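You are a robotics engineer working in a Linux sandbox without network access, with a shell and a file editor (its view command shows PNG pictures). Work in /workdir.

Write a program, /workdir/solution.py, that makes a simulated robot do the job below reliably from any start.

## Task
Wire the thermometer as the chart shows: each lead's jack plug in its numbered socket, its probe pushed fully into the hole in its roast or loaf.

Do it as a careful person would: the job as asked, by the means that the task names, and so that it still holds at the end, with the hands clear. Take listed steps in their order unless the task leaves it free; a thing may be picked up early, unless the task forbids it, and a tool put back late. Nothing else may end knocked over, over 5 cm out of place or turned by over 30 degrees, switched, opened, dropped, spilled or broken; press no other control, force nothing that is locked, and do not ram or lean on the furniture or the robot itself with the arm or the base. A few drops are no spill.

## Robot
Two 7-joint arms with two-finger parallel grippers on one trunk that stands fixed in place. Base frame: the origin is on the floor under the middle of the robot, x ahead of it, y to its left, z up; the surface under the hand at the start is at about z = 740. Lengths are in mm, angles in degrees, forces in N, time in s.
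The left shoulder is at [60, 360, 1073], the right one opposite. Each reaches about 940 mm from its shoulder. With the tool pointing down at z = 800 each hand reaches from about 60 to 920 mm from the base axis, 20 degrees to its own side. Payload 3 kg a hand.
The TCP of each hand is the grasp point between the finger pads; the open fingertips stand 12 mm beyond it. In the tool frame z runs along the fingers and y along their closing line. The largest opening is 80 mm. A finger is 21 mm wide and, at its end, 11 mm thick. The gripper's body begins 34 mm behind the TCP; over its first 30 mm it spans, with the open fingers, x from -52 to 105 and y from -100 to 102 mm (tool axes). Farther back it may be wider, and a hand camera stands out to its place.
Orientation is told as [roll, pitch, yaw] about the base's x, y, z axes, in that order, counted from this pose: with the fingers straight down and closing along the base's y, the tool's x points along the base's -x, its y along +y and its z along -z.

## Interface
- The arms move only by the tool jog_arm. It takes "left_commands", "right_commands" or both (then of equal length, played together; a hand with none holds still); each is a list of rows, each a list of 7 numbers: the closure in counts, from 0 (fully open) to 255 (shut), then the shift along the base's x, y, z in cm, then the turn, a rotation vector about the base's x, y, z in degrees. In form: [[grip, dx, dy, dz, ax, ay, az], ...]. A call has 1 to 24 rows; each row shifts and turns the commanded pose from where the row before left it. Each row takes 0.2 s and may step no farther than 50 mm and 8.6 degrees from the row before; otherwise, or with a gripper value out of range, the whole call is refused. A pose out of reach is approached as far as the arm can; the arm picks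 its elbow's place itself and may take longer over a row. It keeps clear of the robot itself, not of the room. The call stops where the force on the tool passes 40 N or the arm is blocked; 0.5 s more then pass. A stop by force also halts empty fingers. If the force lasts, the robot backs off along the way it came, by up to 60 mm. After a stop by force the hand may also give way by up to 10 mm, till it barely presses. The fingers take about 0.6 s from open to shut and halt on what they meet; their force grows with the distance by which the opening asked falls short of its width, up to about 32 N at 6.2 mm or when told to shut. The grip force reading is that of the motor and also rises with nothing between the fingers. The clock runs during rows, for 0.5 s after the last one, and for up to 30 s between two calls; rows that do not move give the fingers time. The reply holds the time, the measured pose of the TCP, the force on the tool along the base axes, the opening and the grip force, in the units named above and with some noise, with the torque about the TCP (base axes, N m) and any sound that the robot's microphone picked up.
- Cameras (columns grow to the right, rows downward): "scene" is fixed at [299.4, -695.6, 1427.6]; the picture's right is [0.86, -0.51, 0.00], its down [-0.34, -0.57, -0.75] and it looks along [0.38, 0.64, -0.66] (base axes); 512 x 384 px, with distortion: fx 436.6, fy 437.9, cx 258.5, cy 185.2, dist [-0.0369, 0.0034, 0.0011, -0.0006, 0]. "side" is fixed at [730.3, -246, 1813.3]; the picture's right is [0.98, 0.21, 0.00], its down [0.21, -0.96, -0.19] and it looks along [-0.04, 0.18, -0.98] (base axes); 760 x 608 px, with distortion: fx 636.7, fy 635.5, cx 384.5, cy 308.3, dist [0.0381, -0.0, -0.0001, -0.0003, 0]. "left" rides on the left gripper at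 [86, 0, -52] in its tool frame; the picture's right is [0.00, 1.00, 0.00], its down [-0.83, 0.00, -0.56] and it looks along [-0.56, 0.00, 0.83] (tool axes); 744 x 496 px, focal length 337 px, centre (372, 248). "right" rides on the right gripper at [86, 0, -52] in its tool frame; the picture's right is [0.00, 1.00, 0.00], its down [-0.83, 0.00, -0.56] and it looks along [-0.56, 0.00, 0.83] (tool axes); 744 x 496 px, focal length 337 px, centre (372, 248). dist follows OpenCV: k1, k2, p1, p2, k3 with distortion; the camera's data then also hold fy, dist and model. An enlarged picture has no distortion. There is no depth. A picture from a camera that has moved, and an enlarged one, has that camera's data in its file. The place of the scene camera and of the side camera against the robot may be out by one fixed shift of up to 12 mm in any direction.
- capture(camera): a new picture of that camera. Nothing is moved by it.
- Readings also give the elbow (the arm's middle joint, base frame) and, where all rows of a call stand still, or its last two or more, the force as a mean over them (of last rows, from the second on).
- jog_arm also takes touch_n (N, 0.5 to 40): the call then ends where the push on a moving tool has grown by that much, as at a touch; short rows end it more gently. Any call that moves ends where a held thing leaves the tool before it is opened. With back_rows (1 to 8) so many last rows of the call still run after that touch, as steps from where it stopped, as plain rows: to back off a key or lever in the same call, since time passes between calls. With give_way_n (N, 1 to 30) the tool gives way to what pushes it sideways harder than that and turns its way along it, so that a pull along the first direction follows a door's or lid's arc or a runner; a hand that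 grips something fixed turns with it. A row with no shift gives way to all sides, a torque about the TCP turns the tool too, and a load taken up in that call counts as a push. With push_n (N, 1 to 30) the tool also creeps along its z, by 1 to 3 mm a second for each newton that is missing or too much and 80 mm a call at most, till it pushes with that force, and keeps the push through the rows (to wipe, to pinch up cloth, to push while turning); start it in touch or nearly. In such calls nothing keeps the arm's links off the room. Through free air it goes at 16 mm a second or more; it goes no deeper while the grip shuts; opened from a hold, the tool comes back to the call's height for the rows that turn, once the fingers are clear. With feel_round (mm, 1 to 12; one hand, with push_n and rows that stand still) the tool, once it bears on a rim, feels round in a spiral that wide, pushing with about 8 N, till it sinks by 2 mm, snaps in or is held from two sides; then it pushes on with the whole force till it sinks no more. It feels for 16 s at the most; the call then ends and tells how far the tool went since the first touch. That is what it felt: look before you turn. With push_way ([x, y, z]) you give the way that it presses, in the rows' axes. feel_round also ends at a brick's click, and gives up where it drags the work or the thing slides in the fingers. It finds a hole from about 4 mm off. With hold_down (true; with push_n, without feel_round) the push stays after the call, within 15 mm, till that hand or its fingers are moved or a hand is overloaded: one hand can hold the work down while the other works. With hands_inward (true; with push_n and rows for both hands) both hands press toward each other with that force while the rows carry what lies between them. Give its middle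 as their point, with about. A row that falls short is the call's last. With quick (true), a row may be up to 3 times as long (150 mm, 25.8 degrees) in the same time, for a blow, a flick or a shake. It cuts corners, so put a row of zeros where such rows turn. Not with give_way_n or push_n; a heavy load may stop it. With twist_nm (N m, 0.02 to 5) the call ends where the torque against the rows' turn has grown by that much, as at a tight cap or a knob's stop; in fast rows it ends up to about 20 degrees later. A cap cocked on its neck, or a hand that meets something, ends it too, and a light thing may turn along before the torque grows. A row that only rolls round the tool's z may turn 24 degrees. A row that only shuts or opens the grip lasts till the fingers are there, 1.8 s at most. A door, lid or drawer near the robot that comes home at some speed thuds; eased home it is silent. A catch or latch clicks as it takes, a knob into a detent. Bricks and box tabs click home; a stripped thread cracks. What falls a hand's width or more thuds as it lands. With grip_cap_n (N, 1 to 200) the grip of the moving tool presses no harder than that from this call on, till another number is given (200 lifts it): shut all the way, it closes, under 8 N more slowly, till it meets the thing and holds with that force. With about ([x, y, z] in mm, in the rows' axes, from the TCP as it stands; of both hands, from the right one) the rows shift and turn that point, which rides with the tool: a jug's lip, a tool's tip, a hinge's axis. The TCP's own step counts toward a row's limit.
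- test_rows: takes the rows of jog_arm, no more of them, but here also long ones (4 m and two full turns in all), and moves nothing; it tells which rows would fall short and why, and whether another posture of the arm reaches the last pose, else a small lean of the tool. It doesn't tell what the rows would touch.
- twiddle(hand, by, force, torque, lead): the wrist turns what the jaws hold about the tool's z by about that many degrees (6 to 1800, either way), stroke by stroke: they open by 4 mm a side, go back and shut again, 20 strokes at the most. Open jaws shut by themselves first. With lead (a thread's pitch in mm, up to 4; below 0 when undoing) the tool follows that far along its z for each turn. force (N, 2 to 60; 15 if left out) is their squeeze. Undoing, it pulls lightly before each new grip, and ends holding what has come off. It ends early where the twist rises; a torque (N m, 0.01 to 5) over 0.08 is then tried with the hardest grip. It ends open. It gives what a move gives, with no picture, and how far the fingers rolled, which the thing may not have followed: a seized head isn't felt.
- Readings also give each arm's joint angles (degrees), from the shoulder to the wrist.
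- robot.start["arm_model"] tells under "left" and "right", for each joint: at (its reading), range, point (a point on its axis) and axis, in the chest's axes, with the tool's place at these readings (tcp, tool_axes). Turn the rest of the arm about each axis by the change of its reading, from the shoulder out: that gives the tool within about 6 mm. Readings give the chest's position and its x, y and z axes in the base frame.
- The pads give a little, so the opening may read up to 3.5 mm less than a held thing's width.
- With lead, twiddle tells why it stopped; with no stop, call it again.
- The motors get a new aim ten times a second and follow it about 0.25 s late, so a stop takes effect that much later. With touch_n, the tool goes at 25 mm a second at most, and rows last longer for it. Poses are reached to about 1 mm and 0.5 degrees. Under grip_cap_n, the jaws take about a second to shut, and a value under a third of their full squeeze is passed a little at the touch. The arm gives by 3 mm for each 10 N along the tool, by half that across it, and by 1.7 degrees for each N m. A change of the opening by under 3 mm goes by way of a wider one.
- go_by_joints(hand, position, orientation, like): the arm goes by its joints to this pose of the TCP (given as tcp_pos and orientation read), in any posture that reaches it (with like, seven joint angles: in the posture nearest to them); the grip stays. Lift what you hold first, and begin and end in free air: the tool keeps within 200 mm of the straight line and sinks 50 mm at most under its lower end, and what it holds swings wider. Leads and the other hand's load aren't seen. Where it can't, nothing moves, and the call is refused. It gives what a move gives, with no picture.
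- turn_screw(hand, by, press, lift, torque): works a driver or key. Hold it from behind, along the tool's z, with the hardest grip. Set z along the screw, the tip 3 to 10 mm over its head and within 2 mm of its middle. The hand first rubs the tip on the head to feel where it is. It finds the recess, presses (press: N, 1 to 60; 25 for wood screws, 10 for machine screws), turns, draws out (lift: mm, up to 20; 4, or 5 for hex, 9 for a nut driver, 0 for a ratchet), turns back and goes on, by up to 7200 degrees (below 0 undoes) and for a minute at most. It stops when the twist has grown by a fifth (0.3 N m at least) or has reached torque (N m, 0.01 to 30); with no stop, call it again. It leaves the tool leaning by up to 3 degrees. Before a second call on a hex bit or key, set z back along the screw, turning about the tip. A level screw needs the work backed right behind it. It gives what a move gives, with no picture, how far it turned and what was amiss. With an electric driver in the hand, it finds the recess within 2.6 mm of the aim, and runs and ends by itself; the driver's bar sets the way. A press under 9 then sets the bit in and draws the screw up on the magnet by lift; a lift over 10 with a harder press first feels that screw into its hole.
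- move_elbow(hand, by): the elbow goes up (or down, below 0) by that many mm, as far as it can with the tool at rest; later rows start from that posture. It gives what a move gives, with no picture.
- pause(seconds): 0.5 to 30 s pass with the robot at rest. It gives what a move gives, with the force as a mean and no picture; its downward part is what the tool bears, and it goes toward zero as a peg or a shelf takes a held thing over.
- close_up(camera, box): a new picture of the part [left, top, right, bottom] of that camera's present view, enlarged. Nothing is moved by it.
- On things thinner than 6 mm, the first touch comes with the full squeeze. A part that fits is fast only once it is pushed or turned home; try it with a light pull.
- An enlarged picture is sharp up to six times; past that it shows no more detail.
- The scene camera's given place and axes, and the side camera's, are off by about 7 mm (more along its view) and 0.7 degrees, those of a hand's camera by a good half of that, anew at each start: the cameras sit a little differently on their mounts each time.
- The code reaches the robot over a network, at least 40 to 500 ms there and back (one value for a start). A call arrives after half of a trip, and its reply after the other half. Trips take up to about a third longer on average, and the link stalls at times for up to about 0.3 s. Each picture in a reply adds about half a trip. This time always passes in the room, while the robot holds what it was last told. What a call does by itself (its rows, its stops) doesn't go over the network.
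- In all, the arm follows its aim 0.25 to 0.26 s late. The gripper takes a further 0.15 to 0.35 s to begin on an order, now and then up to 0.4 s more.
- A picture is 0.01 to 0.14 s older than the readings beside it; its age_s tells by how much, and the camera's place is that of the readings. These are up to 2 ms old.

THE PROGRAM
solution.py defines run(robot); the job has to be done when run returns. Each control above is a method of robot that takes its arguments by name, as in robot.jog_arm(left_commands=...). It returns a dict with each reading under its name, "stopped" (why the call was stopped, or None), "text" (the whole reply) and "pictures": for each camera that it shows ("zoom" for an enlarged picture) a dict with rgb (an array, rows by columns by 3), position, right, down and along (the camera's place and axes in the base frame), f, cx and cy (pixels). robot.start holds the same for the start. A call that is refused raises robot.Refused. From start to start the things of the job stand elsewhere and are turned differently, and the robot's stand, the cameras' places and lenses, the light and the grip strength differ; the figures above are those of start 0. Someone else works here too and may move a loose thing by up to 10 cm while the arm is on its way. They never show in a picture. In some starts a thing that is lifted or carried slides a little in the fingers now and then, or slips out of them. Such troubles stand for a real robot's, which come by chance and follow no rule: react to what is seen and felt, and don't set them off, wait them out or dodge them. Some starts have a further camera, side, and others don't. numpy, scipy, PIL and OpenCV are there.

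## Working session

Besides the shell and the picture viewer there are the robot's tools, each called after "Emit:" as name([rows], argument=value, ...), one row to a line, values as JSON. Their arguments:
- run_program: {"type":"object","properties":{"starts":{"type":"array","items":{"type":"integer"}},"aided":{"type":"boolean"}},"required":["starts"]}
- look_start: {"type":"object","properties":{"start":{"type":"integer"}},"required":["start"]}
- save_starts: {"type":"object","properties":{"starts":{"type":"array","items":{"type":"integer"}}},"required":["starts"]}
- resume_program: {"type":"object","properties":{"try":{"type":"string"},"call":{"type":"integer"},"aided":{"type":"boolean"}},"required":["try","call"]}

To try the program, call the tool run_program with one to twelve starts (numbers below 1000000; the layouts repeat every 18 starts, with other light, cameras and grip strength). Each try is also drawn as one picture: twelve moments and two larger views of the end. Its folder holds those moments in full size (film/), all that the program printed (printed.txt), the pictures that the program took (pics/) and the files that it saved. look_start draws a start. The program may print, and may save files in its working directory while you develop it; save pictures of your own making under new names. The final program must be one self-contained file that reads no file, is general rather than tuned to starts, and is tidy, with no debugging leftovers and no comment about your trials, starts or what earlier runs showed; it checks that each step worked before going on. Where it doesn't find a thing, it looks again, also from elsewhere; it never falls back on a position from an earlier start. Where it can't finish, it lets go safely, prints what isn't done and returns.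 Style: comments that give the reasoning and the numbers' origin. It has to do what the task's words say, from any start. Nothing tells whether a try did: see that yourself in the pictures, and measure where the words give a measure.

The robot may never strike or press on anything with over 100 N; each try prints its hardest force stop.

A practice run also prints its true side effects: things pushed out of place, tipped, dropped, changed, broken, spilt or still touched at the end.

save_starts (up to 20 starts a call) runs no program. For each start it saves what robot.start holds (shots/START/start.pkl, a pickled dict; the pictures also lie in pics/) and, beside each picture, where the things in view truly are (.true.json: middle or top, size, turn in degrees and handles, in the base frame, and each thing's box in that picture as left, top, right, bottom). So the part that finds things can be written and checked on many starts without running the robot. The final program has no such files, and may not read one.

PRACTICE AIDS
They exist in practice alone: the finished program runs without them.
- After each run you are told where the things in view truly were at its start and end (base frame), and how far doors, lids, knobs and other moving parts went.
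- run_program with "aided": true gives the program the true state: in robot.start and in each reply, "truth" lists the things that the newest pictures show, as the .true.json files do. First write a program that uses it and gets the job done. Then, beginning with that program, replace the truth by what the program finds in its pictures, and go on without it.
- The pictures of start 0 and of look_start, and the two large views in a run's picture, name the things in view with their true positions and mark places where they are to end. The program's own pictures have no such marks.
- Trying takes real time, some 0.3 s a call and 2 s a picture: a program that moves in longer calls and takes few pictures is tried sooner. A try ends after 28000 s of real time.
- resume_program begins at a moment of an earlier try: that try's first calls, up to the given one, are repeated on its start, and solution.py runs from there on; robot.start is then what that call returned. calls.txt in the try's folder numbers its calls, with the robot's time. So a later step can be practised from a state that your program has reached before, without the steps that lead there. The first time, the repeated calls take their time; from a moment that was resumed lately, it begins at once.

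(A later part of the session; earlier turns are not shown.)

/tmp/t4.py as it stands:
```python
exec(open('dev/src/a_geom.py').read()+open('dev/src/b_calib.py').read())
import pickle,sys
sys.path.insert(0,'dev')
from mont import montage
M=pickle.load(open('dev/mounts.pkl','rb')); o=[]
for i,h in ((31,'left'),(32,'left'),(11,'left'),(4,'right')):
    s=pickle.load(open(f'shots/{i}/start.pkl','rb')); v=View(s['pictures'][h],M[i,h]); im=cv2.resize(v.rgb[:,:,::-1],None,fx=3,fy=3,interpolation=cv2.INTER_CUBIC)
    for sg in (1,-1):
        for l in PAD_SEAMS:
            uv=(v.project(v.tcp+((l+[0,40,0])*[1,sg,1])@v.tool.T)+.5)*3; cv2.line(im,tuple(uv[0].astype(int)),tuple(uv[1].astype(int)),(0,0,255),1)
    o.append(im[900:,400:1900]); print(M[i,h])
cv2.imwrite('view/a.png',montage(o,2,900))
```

```bash
cd /workdir && cat dev/src/e_robot* dev/src/f_skills*
```

```text
# ----------------------------------------------------------------------------- the robot

def tool_pose(yaw, lean, roll=0.0):
    """The tool's axes with the fingers leaning ahead by `lean` toward the heading `yaw`,
    rolled about that heading.  The camera then looks along the heading from behind."""
    return frame(yaw, 0, roll) @ frame(0, lean) @ FINGERS_DOWN


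class Hand:
    """One arm with its gripper and camera."""

    def __init__(self, robot, name, latest):
        self.robot, self.name, self.latest = robot, name, latest
        self.mount = np.zeros(6)
        self.grip = self.counts(self.opening)
        self.heard = ""             # the sounds since this was last emptied

    def read(self, *keys):
        """The first of these readings that the last reply gave."""
        return next(self.latest[f"{self.name}_{key}"] for key in keys if f"{self.name}_{key}" in self.latest)

    @property
    def tcp(self):
        return np.array(self.read("tcp_pos"), float)

    @property
    def tool(self):
        return Rotation.from_euler("xyz", self.read("orientation"), degrees=True).as_matrix() @ FINGERS_DOWN

    @property
    def opening(self):
        return float(self.read("gripper_width"))

    @staticmethod
    def counts(opening):
        return int(np.clip(round(255 * (1 - opening / 80)), 0, 255))

    def play(self, steps, **options):
        """Send steps [dx, dy, dz (mm), turn (degrees)]; the reply of the last call."""
        rows = [[self.grip, *(float(v) / 10 for v in s[:3]), *map(float, s[3:])] for s in steps]
        for first in range(0, len(rows), 24):
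            try:
                reply = self.robot.jog_arm(**{self.name + "_commands": rows[first:first + 24]}, **options)
            except self.robot.Refused as refusal:
                raise Trouble(f"a move was refused ({refusal})")
            self.latest.pop(f"{self.name}_mean force", None)
            self.latest.update(reply)
            self.heard += str(reply.get("heard") or "")
            if "left the tool" in (reply["stopped"] or ""):
                raise Trouble("it slipped out of the fingers")
            if reply["stopped"]:
                break
        return reply

    def shift(self, by, rotation=(0, 0, 0), step=45.0, settle=0, **options):
        """A straight move from where the hand is.  Long moves ease in and out, since the
        arm lags behind its aim and would otherwise still be swinging at the end."""
        whole = np.r_[by, rotation].astype(float)
        rows = max(np.linalg.norm(whole[:3]) / step, np.linalg.norm(whole[3:]) / min(8.0, step / 3), 1e-6)
        if rows <= 1 or step < 5:
            shares = np.ones(int(np.ceil(rows)))
        else:
            shares = np.r_[0.5, np.ones(int(np.ceil(rows - 1))), 0.5, 0.2]
        steps = np.outer(shares / shares.sum(), whole)
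        return self.play(list(steps) + [np.zeros(6)] * settle, **options)

    def go(self, position, tool=None, **options):
        rotation = (0, 0, 0) if tool is None else turn_between(self.tool, tool)
        return self.shift(position - self.tcp, rotation, **options)

    def open_to(self, opening, **options):
        self.grip = self.counts(opening)
        return self.play([np.zeros(6)] * 2, **options)

    def picture(self, box=None):
        if box is None:
            reply = self.robot.capture(camera=self.name)
        else:
            reply = self.robot.close_up(camera=self.name, box=[int(round(v)) for v in box])
        self.heard += str(reply.get("heard") or "")
        return next(iter(reply["pictures"].values()))

    def look(self, box=None):
        return View(self.picture(box), self.mount)

    def look_at(self, point, width):
        """An enlarged picture, `width` pixels of the whole one wide, about a point."""
        local = ((point - self.tcp) @ self.tool - CAMERA_AT - self.mount[:3]) @ CAMERA_AXES
        size = np.array([width, width * PICTURE[1] / PICTURE[0]])
        corner = np.clip(PICTURE / 2 + FOCAL * local[:2] / local[2] - size / 2, 0, PICTURE - size)
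        return self.look([*corner, *(corner + size)])

    def aim_camera(self, eye, lean):
        tool = tool_pose(0, lean)
        self.go(np.array(eye, float) - tool @ CAMERA_AT, tool, settle=1)

    def force(self):
        """The force on the tool, as a mean over rows that stand still."""
        self.play([np.zeros(6)] * 4)
        return np.array(self.read("mean force", "wrist_force"), float)

    def reaches(self, poses):
        """Whether the arm can go through these poses from where it is."""
        path = [(self.tcp, self.tool)] + poses
        rows = [[self.grip, *map(float, (b - a) / 10), *map(float, turn_between(ra, rb))]
                for (a, ra), (b, rb) in zip(path, path[1:])]
        try:
            reply = self.robot.test_rows(**{self.name + "_commands": rows})
        except self.robot.Refused:
            return False
        return f"{self.name} hand would fall short" not in reply


# -------------------------------------------------------------------------- taking an end

# How an end is held: from above and behind, the fingers leaning toward the point so that
# the camera sees along it.  `lean`: as far as the camera stays off the cable (plug), or
# less, so that the needle shows beyond the handle (probe).  `back`: the TCP's place behind
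# the body's middle, which leaves the housing short of the face that the end goes into.
# `held`: the opening read with it in the grip (the pads give by about 1.5 mm).
GRIPS = {PLUG: dict(lean=25, back=10, held=(9.3, 12.2)), PROBE: dict(lean=16, back=12, held=(11.3, 14.2))}
FINGERTIPS_DOWN = TABLE + 15    # the TCP's height when the leaning fingertips meet the table
UPRIGHT_DOWN = TABLE + 12.5     # and when they point straight down
CARRY = TABLE + 75              # above the seated ends (55), low enough to drag the lead little
ABOVE_ALL = TABLE + 160         # the fingertips clear the thermometer (128)
RAKE_TOOL = tool_pose(0, 23)    # leaning so, the housing stands only 31 mm ahead of the TCP


def open_for(radius):
    """3 mm of play on each side: more would only gather the cables that lie beside it."""
    return 2 * radius + 6.5


def grasp_pose(end):
    """The TCP and the tool's axes for a lying end, fingertips on the table."""
    grip = GRIPS[end.shape]
    tcp = end.at - frame(end.yaw)[:, 0] * grip["back"]
    return np.r_[tcp[:2], FINGERTIPS_DOWN], tool_pose(end.yaw, grip["lean"])


def from_above(tcp, tool):
    """The poses by which the hand comes down to one on the table."""
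    return [(np.r_[tcp[:2], ABOVE_ALL], tool), (tcp, tool)]


def come_down(hand, tcp, tool, height):
    """To `height` over a pose on the table; guarded, since things may have been moved."""
    hand.go(*from_above(tcp, tool)[0])
    # A mere jolt can stop it once.
    if all(hand.go(tcp + UP * height, tool, step=5, settle=2, touch_n=6)["stopped"] for _ in range(2)):
        raise Awkward("the hand met something on its way down")


def touch_down(hand, depth):
    """Down till the hand bears on something, at most `depth`; the height reached."""
    hand.shift(-UP * depth, step=1, touch_n=3)
    return hand.tcp[2]


def grasp(hand, end, cable_near):
    """Close the fingers on a lying end; its likely pose in the tool frame."""
    hand.grip = hand.counts(open_for(end.shape.radius))
    come_down(hand, *grasp_pose(end), 45)

    # Close in on it by its own picture: it may have been moved, and the arm is only good to 2 mm.
    hover = 14
    for reach, spread in [(14, (5, 6, 1.5, 6, 4))] + [(4, (2, 3, 1.5, 3, 3))] * 4:
        view = hand.look_at(end.at, 330)
        end, quality = fit_end(view, end, spread, reach, finger_mask(view, hand.opening))
        if quality < 0.4:
            raise NotThere("it is not where it was seen")
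        tcp, tool = grasp_pose(end)
        off, twist = tcp + UP * hover - view.tcp, turn_between(view.tool, tool)
        ahead, left, up = off @ frame(end.yaw)
        if abs(ahead) < 2 and abs(left) < 1.2 and abs(up) < 5 and abs(twist[2]) < 3:
            break
        if hand.shift(off, twist, step=5, settle=2, touch_n=6)["stopped"]:
            raise Awkward("the hand met something above it")

    # A fingertip may come to rest on a cable (3.8 mm) and still grip well.  On the bare table
    # it is lifted to about that height beside a cable, so that it closes over it, not round it.
    above = touch_down(hand, hover + 5) - FINGERTIPS_DOWN
    if above > 6.5:
        raise Awkward("a finger landed on something")
    if above < 1.5 and cable_near:
        hand.shift(UP * (2.5 - above))
    held = end.into(hand.tcp, hand.tool)
    hand.open_to(0)
    low, high = GRIPS[end.shape]["held"]
    if not low < hand.opening < high:
        raise Awkward(f"the fingers closed to {hand.opening:.1f} mm")
    # Closing has centred it between the pads and turned it along them.
    return held.posed(held.at * [1, 0, 1], along_pads(unit(held.way * [1, 0, 1])))


def along_pads(way):
    """Axes in the tool frame with x along `way` and y along the closing line."""
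    up = unit(np.cross(way, [0, 1, 0]))
    return np.column_stack([way, np.cross(up, way), up])


def see_held(hand, held):
    """The held end's pose in the tool frame, measured anew, and the picture."""
    if hand.opening < GRIPS[held.shape]["held"][0] - 2:
        raise Trouble("it is no longer in the fingers")
    view = hand.look_at(held.out_of(hand.tcp, hand.tool).place(np.array([8.0, 0, 0])), 300)
    hidden = finger_mask(view, hand.opening)
    best, quality = None, 0
    # It may have slid along the pads or tipped between them since it was last seen.
    for slide, tip in ((0, 0), (0, 9), (0, -9), (6, 0), (-6, 0), (0, 20), (0, -20), (6, 12), (6, -12)):
        guess = held.posed(held.at + held.way * slide, turn([0, tip, 0]) @ held.axes).out_of(view.tcp, view.tool)
        fitted, score = fit_end(view, guess, (4, 1.5, 3, 2, 8), 4, hidden)
        if score > quality:
            best, quality = fitted, score
        if quality > 0.7:
            break
    if quality < 0.45:
        raise Trouble("it can't be made out in the fingers")
    return best.into(view.tcp, view.tool), view


def carry(hand, position, tool):
    """A move with a lead in the hand.  It stops before a caught lead can drag anything far."""
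    if hand.go(position, tool, step=20, touch_n=8)["stopped"]:
        raise Trouble("it caught on something while it was carried")


def set_down(hand, height):
    """Lower what is held till the TCP is at `height` or it bears on something."""
    hand.go(np.r_[hand.tcp[:2], height], step=4, touch_n=4)


def put_back(hand, trail):
    """Undo a failed attempt: back through the poses of `trail`, and down onto the table."""
    try:
        for position, tool in trail[:0:-1]:
            carry(hand, position, tool)
    except Trouble as trouble:
        print("  laid down short of its place:", trouble)
    set_down(hand, trail[0][0][2] + 2)


# ------------------------------------------------------------------ making room for a grip

def rake(hand, start, distance):
    """Draw what lies under the shut fingertips toward the robot."""
    hand.grip = hand.counts(1.5)
    come_down(hand, start, RAKE_TOOL, 16)
    if touch_down(hand, 21) > FINGERTIPS_DOWN + 14:
        raise Awkward("the fingers landed on something")
    hand.shift([-distance, 0, 0], step=4, push_n=2, push_way=[0, 0, -1])
    hand.shift([4, 0, 30], step=15)


def lay_aside(hand, colour, radius, path):
    """Pinch a lead's body or cable at the first pose of `path` and lay it down under the last."""
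    (tcp, tool), spot = path[0], np.r_[path[0][0][:2], TABLE + radius]
    hand.grip = hand.counts(open_for(radius))
    come_down(hand, tcp, tool, 18)
    for _ in range(3):              # centre the fingers on the band of its colour
        view = hand.look_at(spot, 330)
        sideways = np.arange(-9, 9.1, 0.5)
        band = spot + grid(np.arange(-5, 6), np.linspace(-radius, radius, 5), [0]) @ tool.T
        share = sample(tint(view.rgb, colour), view.project(band + np.outer(sideways, tool[:, 1])[:, None])).mean(1)
        if share.max() < 0.45:
            raise NotThere("it is not where it was seen")
        spot = spot + tool[:, 1] * sideways[share > 0.9 * share.max()].mean()
        off = (spot - view.tcp) @ tool[:, 1]
        if abs(off) < 1.2:
            break
        hand.shift(off * tool[:, 1], step=5, settle=2)
    if touch_down(hand, 23) > UPRIGHT_DOWN + 1.3 * radius:
        raise Awkward("a finger landed on something")
    hand.open_to(0)
    if hand.opening < 0.35 * radius:
        raise Awkward("the fingers closed on nothing")
    try:
        for position, tool in path[1:]:
            carry(hand, position, tool)
    finally:
        set_down(hand, UPRIGHT_DOWN + 3)
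        hand.open_to(open_for(radius) + 2)


# -------------------------------------------------------------------------- putting it in

def holding_pose(held, target, gap, roll, nose_up=0):
    """The TCP and tool axes that put the held end in line, its point `gap` short of the mouth."""
    tool = frame(target.yaw, nose_up, roll) @ along_pads(held.way).T
    return target.at - target.axes[:, 0] * gap - tool @ held.tip, tool


def room_at_face(held, target, inside, roll, nose_up=0):
    """What is left between the hand and the face when the point is `inside` the mouth."""
    face = Block("face", target, (0, 50), 60, THERMOMETER_TOP if held.shape is PLUG else FOOD_TOP)
    return clearance(*holding_pose(held, target, -inside, roll, nose_up), 2 * held.shape.radius, [face])


def entry_tilt(held, target, roll):
    """The drag of its cable may tip an end in the fingers.  It is then offered nose up by as
    much as lets the point well in before the hand's housing meets the face."""
    inside = 0.4 * held.shape.point
    tilt = next((a for a in range(13) if room_at_face(held, target, inside, roll, a) > 0), None)
    if tilt is None:
        raise Trouble("it has slid or tipped too far in the fingers")
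    return tilt


def pad_centre(held):
    """The point of the held end's axis that lies midway between the pads' edges."""
    return held.at - held.way * held.at[0] / held.way[0]


def tipped(held, angle):
    """The held end after the hand has leant back by `angle` about the pads."""
    centre, rotation = pad_centre(held), turn([0, angle, 0])
    return held.posed(centre + rotation @ (held.at - centre), rotation @ held.axes)


class Insertion:
    """Brings a held end into its socket or hole, watching both in one picture: whatever is
    wrong with the camera's pose then shifts them alike."""

    def __init__(self, hand, held, target, roll, marks):
        self.hand, self.held, self.target, self.roll, self.marks = hand, held, target, roll, marks
        self.way = target.axes[:, 0]
        self.rest = hand.force()
        hand.heard = ""

    def depth(self):
        return self.hand.tcp @ self.way

    def end(self):
        return self.held.out_of(self.hand.tcp, self.hand.tool)

    def measure(self, reach):
        """The mouth as seen from the point (ahead, left, up) and the turn still to make,
        or None if the mouth does not show."""
        self.held, view = see_held(self.hand, self.held)
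        end = self.held.out_of(view.tcp, view.tool)
        hidden = finger_mask(view, self.hand.opening)
        fill_hull(hidden, view.project(end.place(end.shape.corners)))
        if end.shape is PLUG:
            hidden |= sum(tint(view.rgb, colour) for colour in COLOURS) > 0.8     # cables, seated plugs
        else:
            needle = grid((0, end.shape.body / 2 + end.shape.point), (-1.8, 1.8), (-1.5, 1.5))
            fill_hull(hidden, view.project(end.place(needle)))
        seen, quality, marks = fit_marks(view, self.target, self.marks, (0.5, 5, 5, 0.1), reach, hidden)
        # A short arc of a small hole is too easily found in the edges of fingers and handle.
        if quality < 0.5 or marks < (12 if end.shape is PLUG else 26):
            return None
        self.target = seen
        tool = holding_pose(self.held, seen, 0, self.roll, entry_tilt(self.held, seen, self.roll))[1]
        return (seen.at - end.tip) @ seen.axes, turn_between(view.tool, tool)

    def sight(self, reach):
        """Measure; if the end itself covers the mouth, look over it from lower down."""
        for _ in range(3):
            seen = self.measure(reach)
            if seen is not None:
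                return seen
            self.hand.shift(-3 * (self.way + UP), step=2, settle=2, touch_n=4)
            reach = 14
        raise Trouble("its place is not where it was seen")

    def line_up(self, stages, reach=4):
        """For each stage (gap, below, within) set the point `gap` before the mouth and `below`
        it, to `within` across the way.  Returns the gap reached."""
        mouth, twist = self.sight(reach)
        for gap, below, within in stages:
            for _ in range(8):
                off, twisted = mouth - [gap, 0, below], np.linalg.norm(twist) > 1.5
                if np.hypot(*off[1:]) < within and abs(off[0]) < 2 and not twisted:
                    break
                off[0] *= abs(off[0]) > 1
                lever = self.hand.tool @ self.held.tip
                self.hand.shift(self.target.axes @ off + lever - turn(twist * twisted) @ lever, twist * twisted,
                                step=2, settle=2, touch_n=4)
                mouth, twist = self.sight(4)
                within *= 1.15      # the joints' play may keep it hunting
            else:
                raise Trouble("it could not be lined up")
        return mouth[0]

    def feel(self, distance):
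        """Creep ahead; whether something was touched.  The stop comes 0.25 s late and the arm
        gives 1 mm for 2.3 N: at 3.5 mm a second the push stays under the 4.5 N that would
        slide a roast in its tin."""
        return bool(self.hand.shift(self.way * distance, step=0.7, touch_n=2.5)["stopped"])

    def enter(self, goal):
        """Feel on toward the depth `goal`.  A rub in the mouth stops the hand like the face
        does, but lets it get on afterwards.  Returns the depth reached."""
        before = -np.inf
        while before + 1.5 < self.depth() < goal - 1.5:
            before = self.depth()
            self.feel(goal - before)
        return self.depth()

    def touching_face(self):
        """The point is on the face: take its depth over into the target, and return the hand's."""
        self.target = Target(self.target.at + self.way * ((self.end().tip - self.target.at) @ self.way), self.target.yaw)
        return self.depth()

    def give_way(self, load):
        """Yield to the sideways part of a load, which would add friction, tip the end in the
        fingers or slide the work.  Returns whether there was any to speak of."""
        side = load - self.way * (load @ self.way)
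        if np.linalg.norm(side) > 1.3:
            self.hand.shift(np.clip(side / 3, -1, 1), settle=1)
        return np.linalg.norm(side) > 1.3

    def straighten(self, anyway=False):
        """With the point held by the mouth, ease the grip and move the hand so that the end
        lies level and the hand leans back far enough to push it home before its housing
        meets the face.  Repeated until a picture shows that this is so."""
        hand = self.hand
        for room in (5, 2, 2):
            self.held = see_held(hand, self.held)[0]
            angle = next((a for a in range(0, 35, 2) if room_at_face(
                tipped(self.held, a), self.target, self.held.shape.point, self.roll) > room), None)
            if angle is None:
                raise Trouble("it is held too near its point")
            if angle == 0 and abs(self.end().nose_up) < 2.5 and not anyway:
                return
            for _ in range(3):
                if not self.give_way(hand.force() - self.rest):
                    break
            goal, anyway = tipped(self.held, angle), False
            tool = holding_pose(goal, self.target, 0, self.roll)[1]
            back = max(0, (self.end().tip - self.target.at) @ self.way) / 2     # the middle of what is inside stays
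            position = hand.tcp + hand.tool @ (self.held.tip - back * self.held.way) - tool @ (goal.tip - back * goal.way)
            try:
                hand.play([np.zeros(6)] * 4, grip_cap_n=2)
                hand.go(position, tool, step=3, settle=2)
            finally:
                hand.play([np.zeros(6)] * 4, grip_cap_n=200)
            self.held = goal

    def push(self, goal, stride):
        """Push on in strides, to the depth `goal` at most; whether the snap was heard."""
        hand, shoves = self.hand, 0
        while self.depth() < goal and shoves < 4:
            reply = hand.play([np.r_[self.way * stride / 4, 0, 0, 0]] * 4 + [np.zeros(6)] * 4)
            load = np.array(hand.read("mean force", "wrist_force")) - self.rest
            if "snap" not in hand.heard:
                self.give_way(load)
            if "snap" in hand.heard or load @ self.way < -14 or reply["stopped"]:
                break
            shoves += load @ self.way < -7.5        # from there on a tin or the thermometer slides
        return "snap" in hand.heard

    def push_home(self, goal, stride):
        self.straighten()
        if not self.push(goal, stride):
            # It may be canted in its mouth; in an eased grip it settles in line.
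            self.hand.shift(-3 * self.way, step=1, settle=1)
            self.straighten(anyway=True)
            if not self.push(self.depth() + 4 * stride + 6, stride):
                raise Trouble("it did not snap home")

    def plug_in(self):
        hand = self.hand
        # The pin hides behind the body and depth shows poorly from behind, so the face is
        # felt first, on the ring under the mouth.
        if not self.feel(self.line_up([(14, 4.5, 3), (7, 4.5, 1.5)], reach=12) + 9):
            raise Trouble("the thermometer's face was not met")
        face = self.touching_face()
        hand.shift(-3 * self.way, settle=1)
        self.line_up([(3, 0, 0.9)])
        # The joints' play shifts the pin by a mm or so at each reversal, as much as the mouth
        # forgives.  After a miss it stays on the ring and is slid over into the mouth, farther
        # each time to take up that play.
        for extra in (0, 0.3, 0.6, 0.6, 0.9, 0.9):
            if self.enter(face + 8) > face + 3:
                return self.push_home(face + PLUG.point + 9, 2)
            across = self.target.axes[:, 1:] @ self.sight(4)[0][1:]
            hand.shift(across + extra * unit(across), step=0.4, settle=3, push_n=2, push_way=self.way.tolist())
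        raise Trouble("the pin did not find the socket")

    def probe_in(self):
        stages, reach = [(18, 3, 2), (7, 0, 0.8)], 12
        for _ in range(4):
            face = self.line_up(stages, reach) + self.depth()
            if self.enter(face + 18) > face + 9:
                # The food may slide up to 20 mm, till it meets the back of its tin.
                return self.push_home(face + PROBE.point + 26, 5)
            self.touching_face()
            self.hand.shift(-8 * self.way, step=4, settle=1)
            stages, reach = stages[-1:], 4
        raise Trouble("the needle did not find the hole")

    def run(self):
        """Seat the end, or else draw it out again.  Returns the mouth, where it then is."""
        start = self.depth()
        try:
            if self.held.shape is PLUG:
                self.plug_in()
            else:
                self.probe_in()
        except Trouble:
            self.hand.shift(-self.way * max(0, self.depth() - start), step=5, touch_n=12)
            raise
        return Target(self.end().tip - self.way * self.held.shape.point, self.target.yaw)
```

```bash
cd /workdir && cat dev/src/g_layout* dev/src/h_job*; cat dev/dbg.py
```

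```text
# ------------------------------------------------------------------ getting at the ends

def footprint(at, yaw, radius):
    """The ground that the open fingertips take up on both sides of what they are to grip."""
    across = np.arange(radius + 1.5, radius + 18, 1.5)
    return np.r_[at[:2], TABLE + 2] + grid(np.arange(-10, 13, 1.5), np.r_[across, -across], [0]) @ frame(yaw).T


def lane(target):
    """The ground that a seated end and the raised loop of its cable keep the hand from."""
    return target.at + grid(np.arange(-190, -20, 10), np.arange(-35, 36, 10), [0]) @ target.axes.T


class Layout:
    """The loose ends at one moment: what is in the way of each, and how to free it."""

    def __init__(self, survey, loose, blocks, missed):
        self.survey, self.loose, self.blocks = survey, loose, blocks
        self.missed = missed            # places where the fingers have come down in vain

    def near(self, end, points, margin=0):
        """The other loose ends within `margin` of these points."""
        return [other for other in self.loose if other is not end and other.distance(points).min() <= margin]

    def misses(self, at):
        return sum(np.linalg.norm((at - place)[:2]) < 8 for place in self.missed)

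    def landing(self, end):
        return footprint(grasp_pose(end)[0], end.yaw, end.shape.radius)

    def cover(self, end):
        """How far an end has to be drawn back to come out from under other cables."""
        back = np.arange(end.shape.point + end.shape.body + 8.0)
        crossed = self.survey.foreign(end.colour, end.tip - np.outer(back, end.way)) > 0.6
        return back[crossed].max() + 12 if crossed.sum() > 2 else 0

    def raking(self, end):
        """For an end that lies too near the tins for the hand's wide body: where to land behind
        it, how far to draw, and the ground that it sweeps.  None if it can be gripped as it lies."""
        tcp, tool = grasp_pose(end)
        need = next((d for d in range(0, 200, 4) if clearance(tcp - [d, 0, 0], tool, 20, self.blocks) > 4), 200)
        if need == 0:
            return None
        # Drawn by its neck it keeps its heading; drawn by its body it turns toward the robot,
        # where the wrists can't follow.  The fingertips' rear edge is 9 mm from the TCP.
        neck = end.at - end.way * (end.shape.body / 2 + 16)
        spots = [np.r_[at[0] + behind, at[1], FINGERTIPS_DOWN]
                 for at, behind in ((neck, 12), (neck, 7), (end.at, end.shape.radius + 11))]
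        start = max(spots, key=lambda at: min(clearance(at, RAKE_TOOL, 0, self.blocks), 3) - 3 * self.misses(at))
        swept = end.spine()[:, None] - grid(np.arange(0, need + 38, 6), [0], [0])
        return start, start[0] - end.at[0] + need, swept.reshape(-1, 3)

    def pinches(self, end):
        """[(cost, place, heading, radius)]: where its body or cable can be pinched, best first."""
        half, cover = end.shape.body / 2, self.cover(end)
        spots = [(abs(x) / 40, end.at + end.way * x, end.yaw, end.shape.radius) for x in (0, 6 - half, half - 6)
                 if half + end.shape.point - x > cover]
        spots += [(1 + k / 4, at, yaw, CABLE_RADIUS) for k, (at, yaw) in enumerate(self.survey.trace(end)[1:12])]
        found = []
        for cost, at, yaw, radius in spots:
            landing = footprint(at, yaw, radius)
            between = at + grid(np.arange(-10, 11), (-radius, 0, radius), [0]) @ frame(yaw).T
            if not self.near(end, landing):
                # A finger that rests on another cable still gets hold of a body, but not of a cable.
                cost += self.survey.foreign(end.colour, landing).mean() * (40 if radius == CABLE_RADIUS else 6)
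                cost += 30 * self.survey.foreign(end.colour, between).mean() + 3 * self.misses(at)
                found.append((cost, at, yaw, radius))
        return sorted(found, key=lambda spot: spot[0])

    def free_places(self, end, goal, anchor, keep_off):
        """The end as it might be laid, best first: on bare wood away from the table's edge, clear
        of the other ends, near its `goal`, within the cable's reach of the lead's other end
        `anchor` (a loose one would merely follow), and off the (weight, points) of `keep_off`."""
        places = grid(goal.at[0] - np.arange(105, 230, 12), end.at[1] + np.arange(-240, 241, 12), [end.shape.lying])
        span = max(LEAD_REACH, np.linalg.norm((end.at - anchor.at)[:2]))
        stretch = np.maximum(np.linalg.norm((places - anchor.at)[:, :2], axis=1) - span, 0)
        options = []
        # Both wrists turn at least 100 degrees either way.
        for yaw in [-90, -60, 60, 90] + ([end.yaw] if abs(end.yaw) < 100 else []):
            model = end.posed(np.zeros(3), frame(yaw))
            spines = places[:, None] + model.spine()
            around = places[:, None] + grid(np.arange(-35, 36, 5), np.arange(-30, 31, 5), [-4]) @ model.axes.T
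            change = np.linalg.norm((places - end.at)[:, :2], axis=1) / 100 + abs(wrap(yaw - end.yaw)) / 60
            cost = (change + 9 * (change < 0.35) + np.abs(places[:, 1] - goal.at[1]) / 300
                    + 8 * self.survey.at("covered", around).mean(1) + stretch / (100 if anchor in self.loose else 5)
                    + np.maximum(self.survey.edge + 85 - places[:, 0], 0) / 10)
            for other in self.loose:
                if other is not end:
                    cost += np.maximum(38 - other.distance(spines).min(1), 0) / 6
            for weight, points in keep_off:
                cost += weight * np.clip(1.5 - KDTree(points[:, :2]).query(spines[..., :2])[0].min(1) / 14, 0, 1)
            options += [(cost[i], model.posed(places[i], model.axes)) for i in np.argsort(cost)[:40]]
        for _, laid in sorted(options, key=lambda option: option[0]):
            if clearance(*grasp_pose(laid), 20, self.blocks) > 10:
                yield laid

    def moves(self, end, places):
        """(cost, radius, path) for laying an end at one of `places`, best first.  The path: pinch,
        draw it out from under other cables, lift it over the other ends, carry."""
        draw = -self.cover(end) * frame(end.yaw)[:, 0]
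        places = list(itertools.islice(places, 4))
        for (cost, at, yaw, radius), laid in itertools.product(self.pinches(end), places):
            swing = wrap(laid.yaw - end.yaw)
            yaw = wrap(yaw + swing / 2 + np.array([0, 180]))
            yaw = yaw[np.abs(yaw).argmin()] - swing / 2     # the fingers fit either way round
            start = np.r_[at[:2], UPRIGHT_DOWN]
            lifted = start + draw + UP * 35
            there = np.r_[(laid.at + turn(UP * swing) @ (at - end.at))[:2], lifted[2]]
            path = [(position, tool_pose(yaw + share * swing, 0)) for position, share in (
                (start, 0), (start + draw + UP * 3, 0), (lifted, 0), ((lifted + there) / 2, 0.5), (there, 1))]
            if all(clearance(*pose, 20, self.blocks) > 4 for pose in path + [(there - UP * 35, path[-1][1])]):
                yield cost, radius, path


# ------------------------------------------------------------------------------- the job

ENDS = list(itertools.product(COLOURS, (PLUG, PROBE)))
# Where the hand cameras look down from (x, and y from the thermometer's middle): the first
# shows the whole of the table's front, the others look round what may hide an end.
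VANTAGES = ((570, 280), (560, 160), (540, 400))


class Wiring:
    """Looks at the table, takes the easiest next step, and looks again."""

    def __init__(self, robot):
        latest = dict(robot.start)
        self.hands = {name: Hand(robot, name, latest) for name in HANDS}
        self.middle = 0.0                   # y of the thermometer
        self.chart = self.sockets = None
        self.holes, self.faces = {}, {}     # by food: its hole, and the colour round that
        self.tins = {}                      # by hand: the two foods on its side, and their tin
        self.snapped, self.seated = set(), set()    # heard going home; also seen to be there still
        self.effort = dict.fromkeys(ENDS, 0)        # what has been spent on each end so far
        self.relaid = dict.fromkeys(ENDS, 0)        # how often each has been laid elsewhere
        self.awkward = set()                # ends that have to be laid anew before the next grip
        self.doubted, self.missed = [], []

    # ---- looking

    def park(self, hand, vantage=VANTAGES[0]):
        """Let go, then up and aside, where the camera sees its half of the table from above."""
        if hand.tcp[2] < ABOVE_ALL - 10:
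            if hand.opening < 16:
                hand.open_to(hand.opening + 9)
            hand.shift([-10, 0, ABOVE_ALL - hand.tcp[2]], step=25)
        hand.grip = 0
        hand.aim_camera([vantage[0], self.middle + vantage[1] * SIDE[hand.name], TABLE + 330], -12)

    def make_way(self, hand, poses):
        """The idle hand keeps 230 mm aside of the other's path: each is 204 mm wide."""
        idle = next(other for other in self.hands.values() if other is not hand)
        aside = 230 + max((position[1] - self.middle) * SIDE[idle.name] for position, _ in poses)
        if aside > VANTAGES[0][1] + 30:
            self.park(idle, (VANTAGES[0][0] - 60, aside + 100))

    def calibrate_cameras(self):
        for hand in self.hands.values():
            for vantage in VANTAGES:
                self.park(hand, vantage)
                hand.mount, quality = calibrate(hand.picture([130, 200, 614, 496]), hand.opening)
                if quality > 0.6:
                    break
            else:
                raise Trouble(f"the {hand.name} camera does not show its fingers")

    def search(self, hand, eyes, lean, find, what):
        """Look from one place after another till `find` makes something of the picture."""
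        for eye in eyes:
            hand.aim_camera(eye, lean)
            found = find()
            if found is not None:
                return found
        raise Trouble(f"{what} was not found")

    def free_sockets(self):
        taken = [k for k, (colour, _) in enumerate(self.chart or []) if (colour, PLUG) in self.seated]
        return np.delete(SOCKET_OFFSETS, taken)

    def locate_sockets(self, hand):
        for shifts in ((0, 120, -120, 240, -240), (0, 20, -20)):    # find it, then face it squarely
            self.sockets = self.search(hand, [(540, self.middle + y, TABLE + 190) for y in shifts], 15,
                                       lambda: find_thermometer(hand.look(), self.free_sockets()), "the thermometer")
            squarely = abs(self.sockets.at[1] - self.middle) < 60
            self.middle = self.sockets.at[1]
            if squarely:
                break

    def search_tin(self, hand, pick):
        """A tin stands on each side of the thermometer; `pick` chooses among the holes seen there."""
        side = SIDE[hand.name]
        eyes = [(x, self.middle + side * y, TABLE + z)
                for x, y, z in ((540, 265, 190), (560, 230, 160), (560, 330, 170), (600, 280, 220), (480, 280, 190))]
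        return self.search(hand, eyes, 15, lambda: pick([hole for hole in find_holes(hand.look())
                                                         if (hole[0][1] - self.middle) * side > 90]),
                           f"the food on the {hand.name}")

    def note_tin(self, hand, foods, pair):
        for food, (hole, face) in zip(foods, pair):
            self.holes[food], self.faces[food] = hole, face
        self.tins[hand.name] = foods, Target((pair[0][0].at + pair[1][0].at) / 2, pair[0][0].yaw)

    def look_round(self):
        self.calibrate_cameras()
        hand = self.hands["left"]
        self.locate_sockets(hand)
        eyes = [(x, self.middle + y, TABLE + z) for x, y, z in ((600, 0, 440), (640, 70, 400), (620, -70, 470))]
        boxes = itertools.cycle(([120, 0, 624, 336], None))
        self.chart = self.search(hand, [eye for eye in eyes for _ in range(2)], 32,
                                 lambda: read_chart(hand.look(next(boxes))), "the chart")
        pairs = [self.search_tin(hand, pair_holes) for hand in self.hands.values()]
        foods, _ = name_foods([face for pair in pairs for _, face in pair], FOOD_FACES)
        for k, hand in enumerate(self.hands.values()):
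            self.note_tin(hand, foods[2 * k:2 * k + 2], pairs[k])

    def look_again(self, colour, shape):
        """Find an end's socket or hole anew: it may have been shoved or moved."""
        for hand in self.hands.values():
            self.park(hand)
        if shape is PLUG:
            return self.locate_sockets(self.hands_for(0)[0])
        food = dict(self.chart)[colour]
        name, foods = next((name, foods) for name, (foods, _) in self.tins.items() if food in foods)
        if not any((other, PROBE) in self.seated for other, its in self.chart if its in foods):
            return self.note_tin(self.hands[name], foods, self.search_tin(self.hands[name], pair_holes))

        def alone(holes):       # the other hole is filled; the faces' hues differ by 0.2 or more
            alike = [at for at, face in holes if np.hypot(*np.subtract(ratios(face), ratios(self.faces[food]))) < 0.12]
            return min(alike, key=lambda at: np.linalg.norm(at - self.holes[food].at), default=None)

        self.holes[food].at = self.search_tin(self.hands[name], alone)

    def socket_offset(self, colour):
        return SOCKET_OFFSETS[[other for other, _ in self.chart].index(colour)]

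    def target(self, colour, shape):
        if shape is PROBE:
            return self.holes[dict(self.chart)[colour]]
        return Target(self.sockets.at + self.sockets.axes[:, 1] * self.socket_offset(colour), self.sockets.yaw)

    def at_home(self, colour, shape):
        mouth = self.target(colour, shape)
        return End(colour, shape, mouth.at - mouth.axes[:, 0] * shape.body / 2, mouth.axes)

    def fixtures(self):
        """What stands up from the table.  The sizes were measured in the pictures."""
        return ([Block("thermometer", self.sockets, (0, 100), 85, THERMOMETER_TOP)]
                + [Block(food, hole, (0, 175), 55, FOOD_TOP) for food, hole in self.holes.items()]
                + [Block("tin", tin, (-17, 190), 145, TABLE + 18) for _, tin in self.tins.values()])

    def blocks(self):
        """The fixtures and the seated ends, with the stiff start of their cables."""
        return self.fixtures() + [Block("end", self.target(colour, shape), (-shape.body - 16, 0), shape.radius,
                                        self.target(colour, shape).at[2] + shape.radius) for colour, shape in self.seated]

    def survey(self):
        """The layout, from the first vantage that shows every end, or else the most."""
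        seen, self.seated = [], set()
        for vantage in VANTAGES:
            for hand in self.hands.values():
                self.park(hand, vantage)
            survey = Survey([hand.look() for hand in self.hands.values()], self.fixtures(),
                            [self.at_home(*key) for key in self.snapped])
            self.seated |= {end.key for end in survey.seated}
            seen.append((survey, [end for colour in COLOURS for end in survey.find(
                colour, [shape for shape in (PLUG, PROBE) if (colour, shape) not in self.seated], self.doubted)]))
            survey, loose = max(((survey, [end for end in ends if end.key not in self.seated]) for survey, ends in seen),
                                key=lambda sight: len(sight[1]))
            if len(self.seated) + len(loose) == len(ENDS):
                break
        for hand in self.hands.values() if len(seen) > 1 else ():
            self.park(hand)
        return Layout(survey, loose, self.blocks(), self.missed)

    # ---- choosing

    def hands_for(self, y):
        return [self.hands[name] for name in (HANDS if y > self.middle else HANDS[::-1])]

    def moving(self, layout, end, ground=None):
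        """(cost, step) for laying an end elsewhere, off the `ground` that another needs; or None."""
        other = end.colour, PROBE if end.shape is PLUG else PLUG
        anchor = next((e for e in layout.loose if e.key == other), self.at_home(*other))
        keep_off = [(1, lane(self.target(*key))) for key in ENDS
                    if key != end.key and (key in self.seated or end.shape is PROBE)]
        keep_off += [] if ground is None else [(8, ground)]
        places = layout.free_places(end, self.target(*end.key), anchor, keep_off)
        moves = list(itertools.islice(layout.moves(end, places), 8))
        return (3 + moves[0][0] + self.relaid[end.key], lambda: self.move(end, moves)) if moves else None

    def next_for(self, layout, end):
        """(cost, step) of what is best done next for one end."""
        raking, landing = layout.raking(end), layout.landing(end)
        cables = layout.survey.foreign(end.colour, landing).mean()
        direct, ground = (6 * cables, lambda: self.seat(end, cables > 0.01)), lane(self.target(*end.key))
        awkward = end.key in self.awkward or abs(end.yaw) > 125     # beyond that the wrists can't turn
        if raking:
            start, distance, ground = raking
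            direct = 2.5, lambda: self.rake(end, start, distance)
        elif layout.near(end, landing):
            ground, awkward = landing, True
        elif layout.cover(end):
            awkward = True
        # These had better be laid elsewhere first, if that can be done.
        options = [self.moving(layout, other, ground) for other in layout.near(end, ground, 4)]
        options += [self.moving(layout, end)] if awkward else []
        options.append((direct[0] + 6 * bool(options) + 6 * awkward, direct[1]))
        return min(filter(None, options), key=lambda option: option[0])

    def choose(self, layout):
        """The end to work for and the step to take, or None."""
        options, best = [], (np.inf, None)
        for end in layout.loose:
            # Near the table's edge, a push of its own or another cable could send it over.
            at_risk = end.at[0] < layout.survey.edge + 40
            if end.shape is PLUG or (end.colour, PLUG) in self.seated:      # the task names the plug first
                # A seated probe's loop falls over the other ends, the more the farther out it is.
                rank = (end.shape is PROBE) * (25 + abs(self.target(*end.key).at[1] - self.middle) / 100)
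                options.append((rank + 1.5 * self.effort[end.key] - 3 * at_risk, end))
            if at_risk and end.shape is PROBE and any(other.shape is PLUG for other in layout.loose):
                cost, step = self.moving(layout, end) or (np.inf, None)
                best = min(best, (cost - 5, (end, step)), key=lambda option: option[0])
        for rank, end in sorted(options, key=lambda option: option[0]):
            if rank < best[0]:
                cost, step = self.next_for(layout, end)
                best = min(best, (rank + cost, (end, step)), key=lambda option: option[0])
        return best[1]

    def rolls(self, held, target):
        """Rolls about the end's axis, best first: the hand's wide body has to pass the
        neighbours that stand farther forward than the target."""
        own = "thermometer" if held.shape is PLUG else dict(self.chart)[held.colour]
        blocks = [block for block in self.blocks() if block.name != own]

        def room(roll):
            poses = [holding_pose(held, target, gap, roll) for gap in (10, -held.shape.point - 3)]
            return min(clearance(tcp, tool, 20, blocks) for tcp, tool in poses)

        rooms = {roll: room(roll) for roll in sorted(range(-30, 31, 10), key=abs)}
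        return sorted((roll for roll in rooms if rooms[roll] > min(1, max(rooms.values()) - 1)),
                      key=lambda roll: -min(rooms[roll], 7))

    def carry_path(self, start, held, target, roll):
        """Poses from above the place of picking to before the target.  The hand turns only
        where its body (radius 112) is clear of all that stands."""
        free = min([self.sockets.at[0] - 8] + [hole.at[0] - 10 for hole in self.holes.values()]) - 120
        tcp, tool = holding_pose(held, target, 30, roll)
        before = tcp - target.axes[:, 0] * max(0, tcp[0] - free)
        return [(np.r_[min(start[0][0], free), start[0][1], CARRY], start[1]),
                (np.r_[before[:2], CARRY], tool), (tcp - UP * 4, tool)]

    # ---- doing

    def rake(self, end, start, distance):
        self.missed.append(start)
        hand = self.hands_for(start[1])[0]
        self.make_way(hand, [(start, RAKE_TOOL)])
        rake(hand, start, distance)
        self.awkward.discard(end.key)

    def move(self, end, moves):
        self.relaid[end.key] += 1
        for _, radius, path in moves:
            for hand in self.hands_for(end.at[1]):
                if hand.reaches(from_above(*path[0]) + path[1:]):
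                    self.missed.append(path[0][0])
                    self.make_way(hand, path)
                    lay_aside(hand, end.colour, radius, path)
                    return self.awkward.discard(end.key)
        raise Trouble(f"no hand can lay the {end} aside")

    def seat(self, end, cable_near):
        target, (tcp, tool) = self.target(*end.key), grasp_pose(end)
        held = end.posed(end.at, frame(end.yaw)).into(tcp, tool)
        try:
            for hand, roll in itertools.product(self.hands_for(end.at[1]), self.rolls(held, target)):
                home = holding_pose(held, target, -end.shape.point - 8, roll)
                path = from_above(tcp, tool) + self.carry_path((tcp, tool), held, target, roll) + [home]
                if hand.reaches(path):
                    break
            else:
                raise Awkward("no hand reaches both it and its place")
            self.make_way(hand, path)
            held = grasp(hand, end, cable_near)
        except Awkward:
            self.awkward.add(end.key)
            raise
        except NotThere:
            self.doubted.append(end)
            raise

        trail = [(hand.tcp, hand.tool), (np.r_[hand.tcp[:2], CARRY], hand.tool)]
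        try:
            carry(hand, *trail[1])
            held = see_held(hand, held)[0]
            entry_tilt(held, target, roll)
            for pose in self.carry_path(trail[1], held, target, roll):
                carry(hand, *pose)
                trail.append(pose)
            marks = rings(self.free_sockets() - self.socket_offset(end.colour)) if end.shape is PLUG else HOLE
            mouth = Insertion(hand, held, target, roll, marks).run()
        except Trouble as trouble:
            if hand.opening > GRIPS[end.shape]["held"][0] - 2:
                put_back(hand, trail)
            if len(trail) > 3:
                print(f"{end}: {trouble}")
                return self.look_again(*end.key)
            raise
        hand.open_to(open_for(end.shape.radius) + 2)
        hand.shift(UP * 40 - mouth.axes[:, 0] * 20, step=15)
        self.snapped.add(end.key)
        self.seated.add(end.key)
        shove = (mouth.at - target.at) * [1, 1, 0]
        if end.shape is PROBE:
            target.at = target.at + shove
        elif np.linalg.norm(shove) > 5 and len(self.free_sockets()):
            self.look_again(*end.key)

    def work(self):
        self.look_round()
        for _ in range(45):             # eight insertions, and room for clearing and for mishaps
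            choice = self.choose(self.survey())
            if choice is None:
                return
            end, step = choice
            try:
                step()
            except Trouble as trouble:
                print(f"{end}: {trouble}")
                self.effort[end.key] += 1
            else:
                self.effort[end.key] += 0.3


def run(robot):
    job = Wiring(robot)
    try:
        job.work()
    except Trouble as trouble:
        print("Stopped:", trouble)
    for hand in job.hands.values():
        job.park(hand)
    missing = [f"{colour} {shape.name}" for colour, shape in ENDS if (colour, shape) not in job.seated]
    print("Not done: " + ", ".join(missing) if missing else "All four leads are wired.")


# ================= development harness (not part of the final file) =================
import pickle as _pk, traceback as _tb, sys as _sys
np.set_printoptions(precision=1, suppress=True, linewidth=200)
_LOG=[]; _PICS=[]; _TRUTH={}; _N=[0]; _STATE={}
import re as _re
def _log(*a): _LOG.append(_re.sub(r' +',' ',f"[{_N[0]}] "+" ".join(str(x) for x in a)).replace('[ ','[').replace('. ',' ').replace('.]',']'))
def _caller(k=2):
    names=[f.name for f in _tb.extract_stack()[:-k] if f.name not in('<module>','run','_run','work','w','<lambda>','_run_code','run_path','_run_module_code','_run_module_as_main')]
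    return ">".join([n for n in names if n not in ('shift','play','go','seat','look','look_at')][-2:])
class _Proxy:
    def __init__(s,r): s._r=r; s.start=r.start; s.Refused=r.Refused
    def __getattr__(s,n):
        f=getattr(s._r,n)
        def w(**k):
            r=f(**k); _N[0]+=1
            for t in r.get('truth') or []: _TRUTH[t['name']]=t
            if n=='jog_arm':
                h='left' if 'left_commands' in k else 'right'; rows=np.array(k[h+'_commands']); o={a:(np.round(b,1).tolist()) for a,b in k.items() if 'commands' not in a}
                key=_STATE.get('key'); t=_TRUTH.get(key) if 'truth' in r else None
                _log(_caller(),h[0],len(rows),'g',int(rows[0,0]),rows[:,1:4].sum(0)*10,rows[:,4:].sum(0).round().astype(int) if np.abs(rows[:,4:]).sum()>0.5 else '',' '.join(f'{a[:5]}={b}' for a,b in o.items() if a not in('push_way','about')),'->',np.array(r[h+'_tcp_pos']),np.round(r[h+'_orientation']).astype(int),'F',np.array(r.get(h+'_mean force') or r[h+'_wrist_force']),'w',r[h+'_gripper_width'],(r['stopped'] or '').replace('stopped in ','').replace(' (right hand): the force on the tool','').replace(' (left hand): the force on the tool','')[:48],r.get('heard') or '',
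                     *[f"{a}: {b}"[:150] for a,b in r.items() if 'reach' in a],*(['T',np.array(t['centre']).astype(int),t['tilt']] if t else []))
            if n=='test_rows': _log('test',[(a[:5],b[:120]) for a,b in r.items() if 'short' in a])
            return r
        return w
def _keep(view,tag):
    for p in _PICS[-3:]:
        if p['view'] is view: return p
    _PICS.append(dict(view=view,n=_N[0],tag=tag,lines=[])); return _PICS[-1]
_View=View.__init__
def _vi(s,picture,mount):
    _View(s,picture,mount); _keep(s,_caller(2)); 
View.__init__=_vi
_fe=fit_end
def fit_end(view,end,spread,reach,hidden):
    e,q=_fe(view,end,spread,reach,hidden); p=_keep(view,'')
    for c in (e.shape.corners,e.shape.boot): p['lines'].append(cv2.convexHull(view.project(e.place(c)).astype(np.float32))[:,0])
    p['lines'].append(view.project(e.tip)+np.array([[-2,0],[0,2],[2,0],[0,-2]]))
    p.setdefault('fits',[]).append((end.colour,end.shape.name,end.at,end.axes,spread,reach,q))
    t=_TRUTH.get(e.colour+(' jack plug' if e.shape is PLUG else ' probe')); h=e.into(view.tcp,view.tool)
    if 'find' not in _caller(1): _log('  fit',e,e.at,'yaw %.1f up %.1f q %.2f'%(e.yaw,e.nose_up,q),'tool',h.at,'lean %.1f'%np.degrees(np.arcsin(h.way[2])),*(['err',(e.at+e.way*(3 if e.shape is PLUG else 20)-t['centre'])@frame(e.yaw),t['tilt']] if t else []))
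    return e,q
_fc=fit_marks
def fit_marks(view,target,marks,*a):
    t,q,n=_fc(view,target,marks,*a); p=_keep(view,'')
    for k in range(0,len(marks)-59,60): p['lines'].append(view.project(t.at+marks[k:k+60,0]@t.axes.T))
    _log('  circ',t.at,'yaw %.1f q %.2f n %d'%(t.yaw,q,n)); return t,q,n
def _wrap(cls,name,f):
    g=getattr(cls,name)
    def w(s,*a,**k):
        r=g(s,*a,**k); f(s,r,*a); return r
    setattr(cls,name,w)
def _chosen(s,r,layout):
    _log('LOOSE',*[f"{e} {e.at[:2].round()} {e.yaw:.0f} c{layout.cover(e):.0f};" for e in layout.loose],'GONE' if s.snapped-s.seated else '',*[c+k.name for c,k in s.snapped-s.seated])
    if r: _STATE['key']=r[0].colour+(' jack plug' if r[0].shape is PLUG else ' probe'); _log('CHOOSE',r[0])
_wrap(Wiring,'choose',_chosen)
def _pre(cls,name,f):
    g=getattr(cls,name)
    def w(s,*a,**k):
        f(s,*a); return g(s,*a,**k)
    setattr(cls,name,w)
_STEPS=[]
def _step(*a): _log('STEP',*a); _STEPS.append(f"{_N[0]}:{a[0][0]}-{str(a[1]).split()[0][0]}{str(a[1]).split()[1][1]}")
_pre(Wiring,'seat',lambda s,e,c:_step('seat',e,e.at,'%.0f'%e.yaw,c))
_pre(Wiring,'rake',lambda s,e,a,d:_step('rake',e,a,'%.0f'%d))
_pre(Wiring,'move',lambda s,e,m:_step('move',e,'cost %.1f r %.1f'%m[0][:2],m[0][2][0][0],m[0][2][1][0],m[0][2][-1][0]))
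_wrap(Insertion,'measure',lambda s,r,*a:r and _log('  off',r[0],'twist',r[1]))
_wrap(Wiring,'look_round',lambda s,r:_log('CHART',s.chart,[(h.mount) for h in s.hands.values()],{n:(h.at,round(h.yaw,1)) for n,h in s.holes.items()}))
_print=print
def print(*a): _log('PRINT',*a); _print(f"[{_N[0]}]",*a)
_run=run
def run(robot):
    try: _run(_Proxy(robot))
    finally:
        _print(' '.join(_STEPS))
        open('log.txt','w').write("\n".join(_LOG)+"\n")
        for p in _PICS:
            v=p.pop('view'); p['jpg']=cv2.imencode('.jpg',v.rgb[:,:,::-1],[cv2.IMWRITE_JPEG_QUALITY,95])[1]; p['cam']={k:x for k,x in v.__dict__.items() if k!='rgb'}
        _pk.dump(_PICS,open('pics.pkl','wb'))
```

```bash
cd /workdir && cat dev/t4.py; cat dev/t2.py; cat dev/lg.sh; ls runs | tail -8; dev/lg.sh runs/025_start1 185 225 220
```

```text
from L import *
for lean,at in ((18.1,[-7.5,0,13]),(25,[-7,0,13.3]),(23.3,[-6.5,0,13])):
    w=np.array([-np.cos(np.radians(lean)),0,np.sin(np.radians(lean))]); h=End('green',PLUG,at,along_pads(w)); t=Target([740,0,787],0)
    print(lean,room_at_face(h,t,0,0),entry_tilt(h,t,0))
"""offline planner test on saved survey pictures"""
import re
from ortho import *
class FakeHand:
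    def __init__(s,n): s.name=n
    def reaches(s,p): return True
def job_of(run):
    log=open(sorted(glob.glob(f'/workdir/runs/*{run}'))[-1]+'/log.txt').read()
    j=Wiring.__new__(Wiring); j.hands={n:FakeHand(n) for n in HANDS}
    c=[l for l in log.split('\n') if 'CHART' in l][0]; j.chart=eval(c[c.index('CHART')+6:c.index(')]')+2])
    H=eval(re.sub(r'(\d) ?\]',r'\1]',c[c.index('{'):]).replace('array','np.array')); j.holes={k:Target(*v) for k,v in H.items()}
    m=re.findall(r'circ \[([^\]]*)\] yaw (\S+)',log[:log.index('CHART')]); m=[x for x in m if abs(float(x[0].split()[2])-784.5)>0.15][-1]
    j.sockets=Target(list(map(float,m[0].split())),float(m[1])); j.middle=j.sockets.at[1]
    n=list(j.holes); j.tins={h:(f,Target((j.holes[f[0]].at+j.holes[f[1]].at)/2,j.holes[f[0]].yaw)) for h,f in zip(HANDS,(n[:2],n[2:]))}
    j.snapped=set(ENDS); j.seated=set(); j.effort=dict.fromkeys(ENDS,0); j.relaid=dict.fromkeys(ENDS,0); j.awkward=set(); j.doubted=[]; j.missed=[]
    return j
def layout_of(j,views):
    sv=Survey(views,j.fixtures(),[j.at_home(*k) for k in j.snapped]); j.seated={e.key for e in sv.seated}
    loose=[e for c in COLOURS for e in sv.find(c,[s for s in (PLUG,PROBE) if (c,s) not in j.seated],[])]
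    return Layout(sv,loose,j.blocks(),[])
if __name__=='__main__':
  ims=[];lab=[]; a=sys.argv[1:]
  for run,sel in zip(a[::2],a[1::2]):
    V=views_of(run)
    for i in map(int,sel.split(',')):
        if i>=len(V): continue
        j=job_of(run); t0=time.time(); lay=layout_of(j,V[i]); t1=time.time()
        im,px=mosaic(V[i]); P=lambda pts,col,closed=False,w=1:cv2.polylines(im,[(px(np.array(pts))*16).astype(np.int32)],closed,col,w,cv2.LINE_AA,4)
        for e in lay.loose: P(e.spine()[[0,-1]],(255,255,255)); 
        txt=[]
        j.seat=lambda e,c:txt.append(f'seat {e}')
        j.rake=lambda e,s,d:(txt.append(f'rake {e} {d:.0f}'),P([s,s-[d,0,0]],(255,0,255),w=2))
        def mv(e,m):
            txt.append(f'move {e} cost {m[0][0]:.1f} r {m[0][1]}'); P([p for p,_ in m[0][2]],(255,255,0),w=2)
            for p,t in (m[0][2][0],m[0][2][-1]): P([p+t[:,1]*22,p-t[:,1]*22],(0,0,0),w=2)
        j.move=mv
        r=j.choose(lay); t2=time.time()
        if r: r[1]()
        lab.append(f"{run[-1]}#{i} {len(j.seated)}+{len(lay.loose)} for {r and r[0]}: {' '.join(txt)}"); ims.append(im); print(lab[-1],'%.1f %.1f'%(t1-t0,t2-t1))
  cv2.imwrite('/workdir/view/a.png',montage(ims,2,930,lab))
#!/bin/bash
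# lg.sh RUN a b [width]
d=$(ls -d /workdir/runs/*$1 | tail -1)
awk -F'[][]' -v a=$2 -v b=$3 '($2>=a && $2<=b)' $d/log.txt | cut -c1-${4:-190}
023_start2
023_start3
023_start4
023_start5
024_start0
025_start1
025_start4
025_start5ls: cannot access '/workdir/runs/*runs/025_start1': No such file or directory
awk: fatal: cannot open file `/log.txt' for reading: No such file or directory
```

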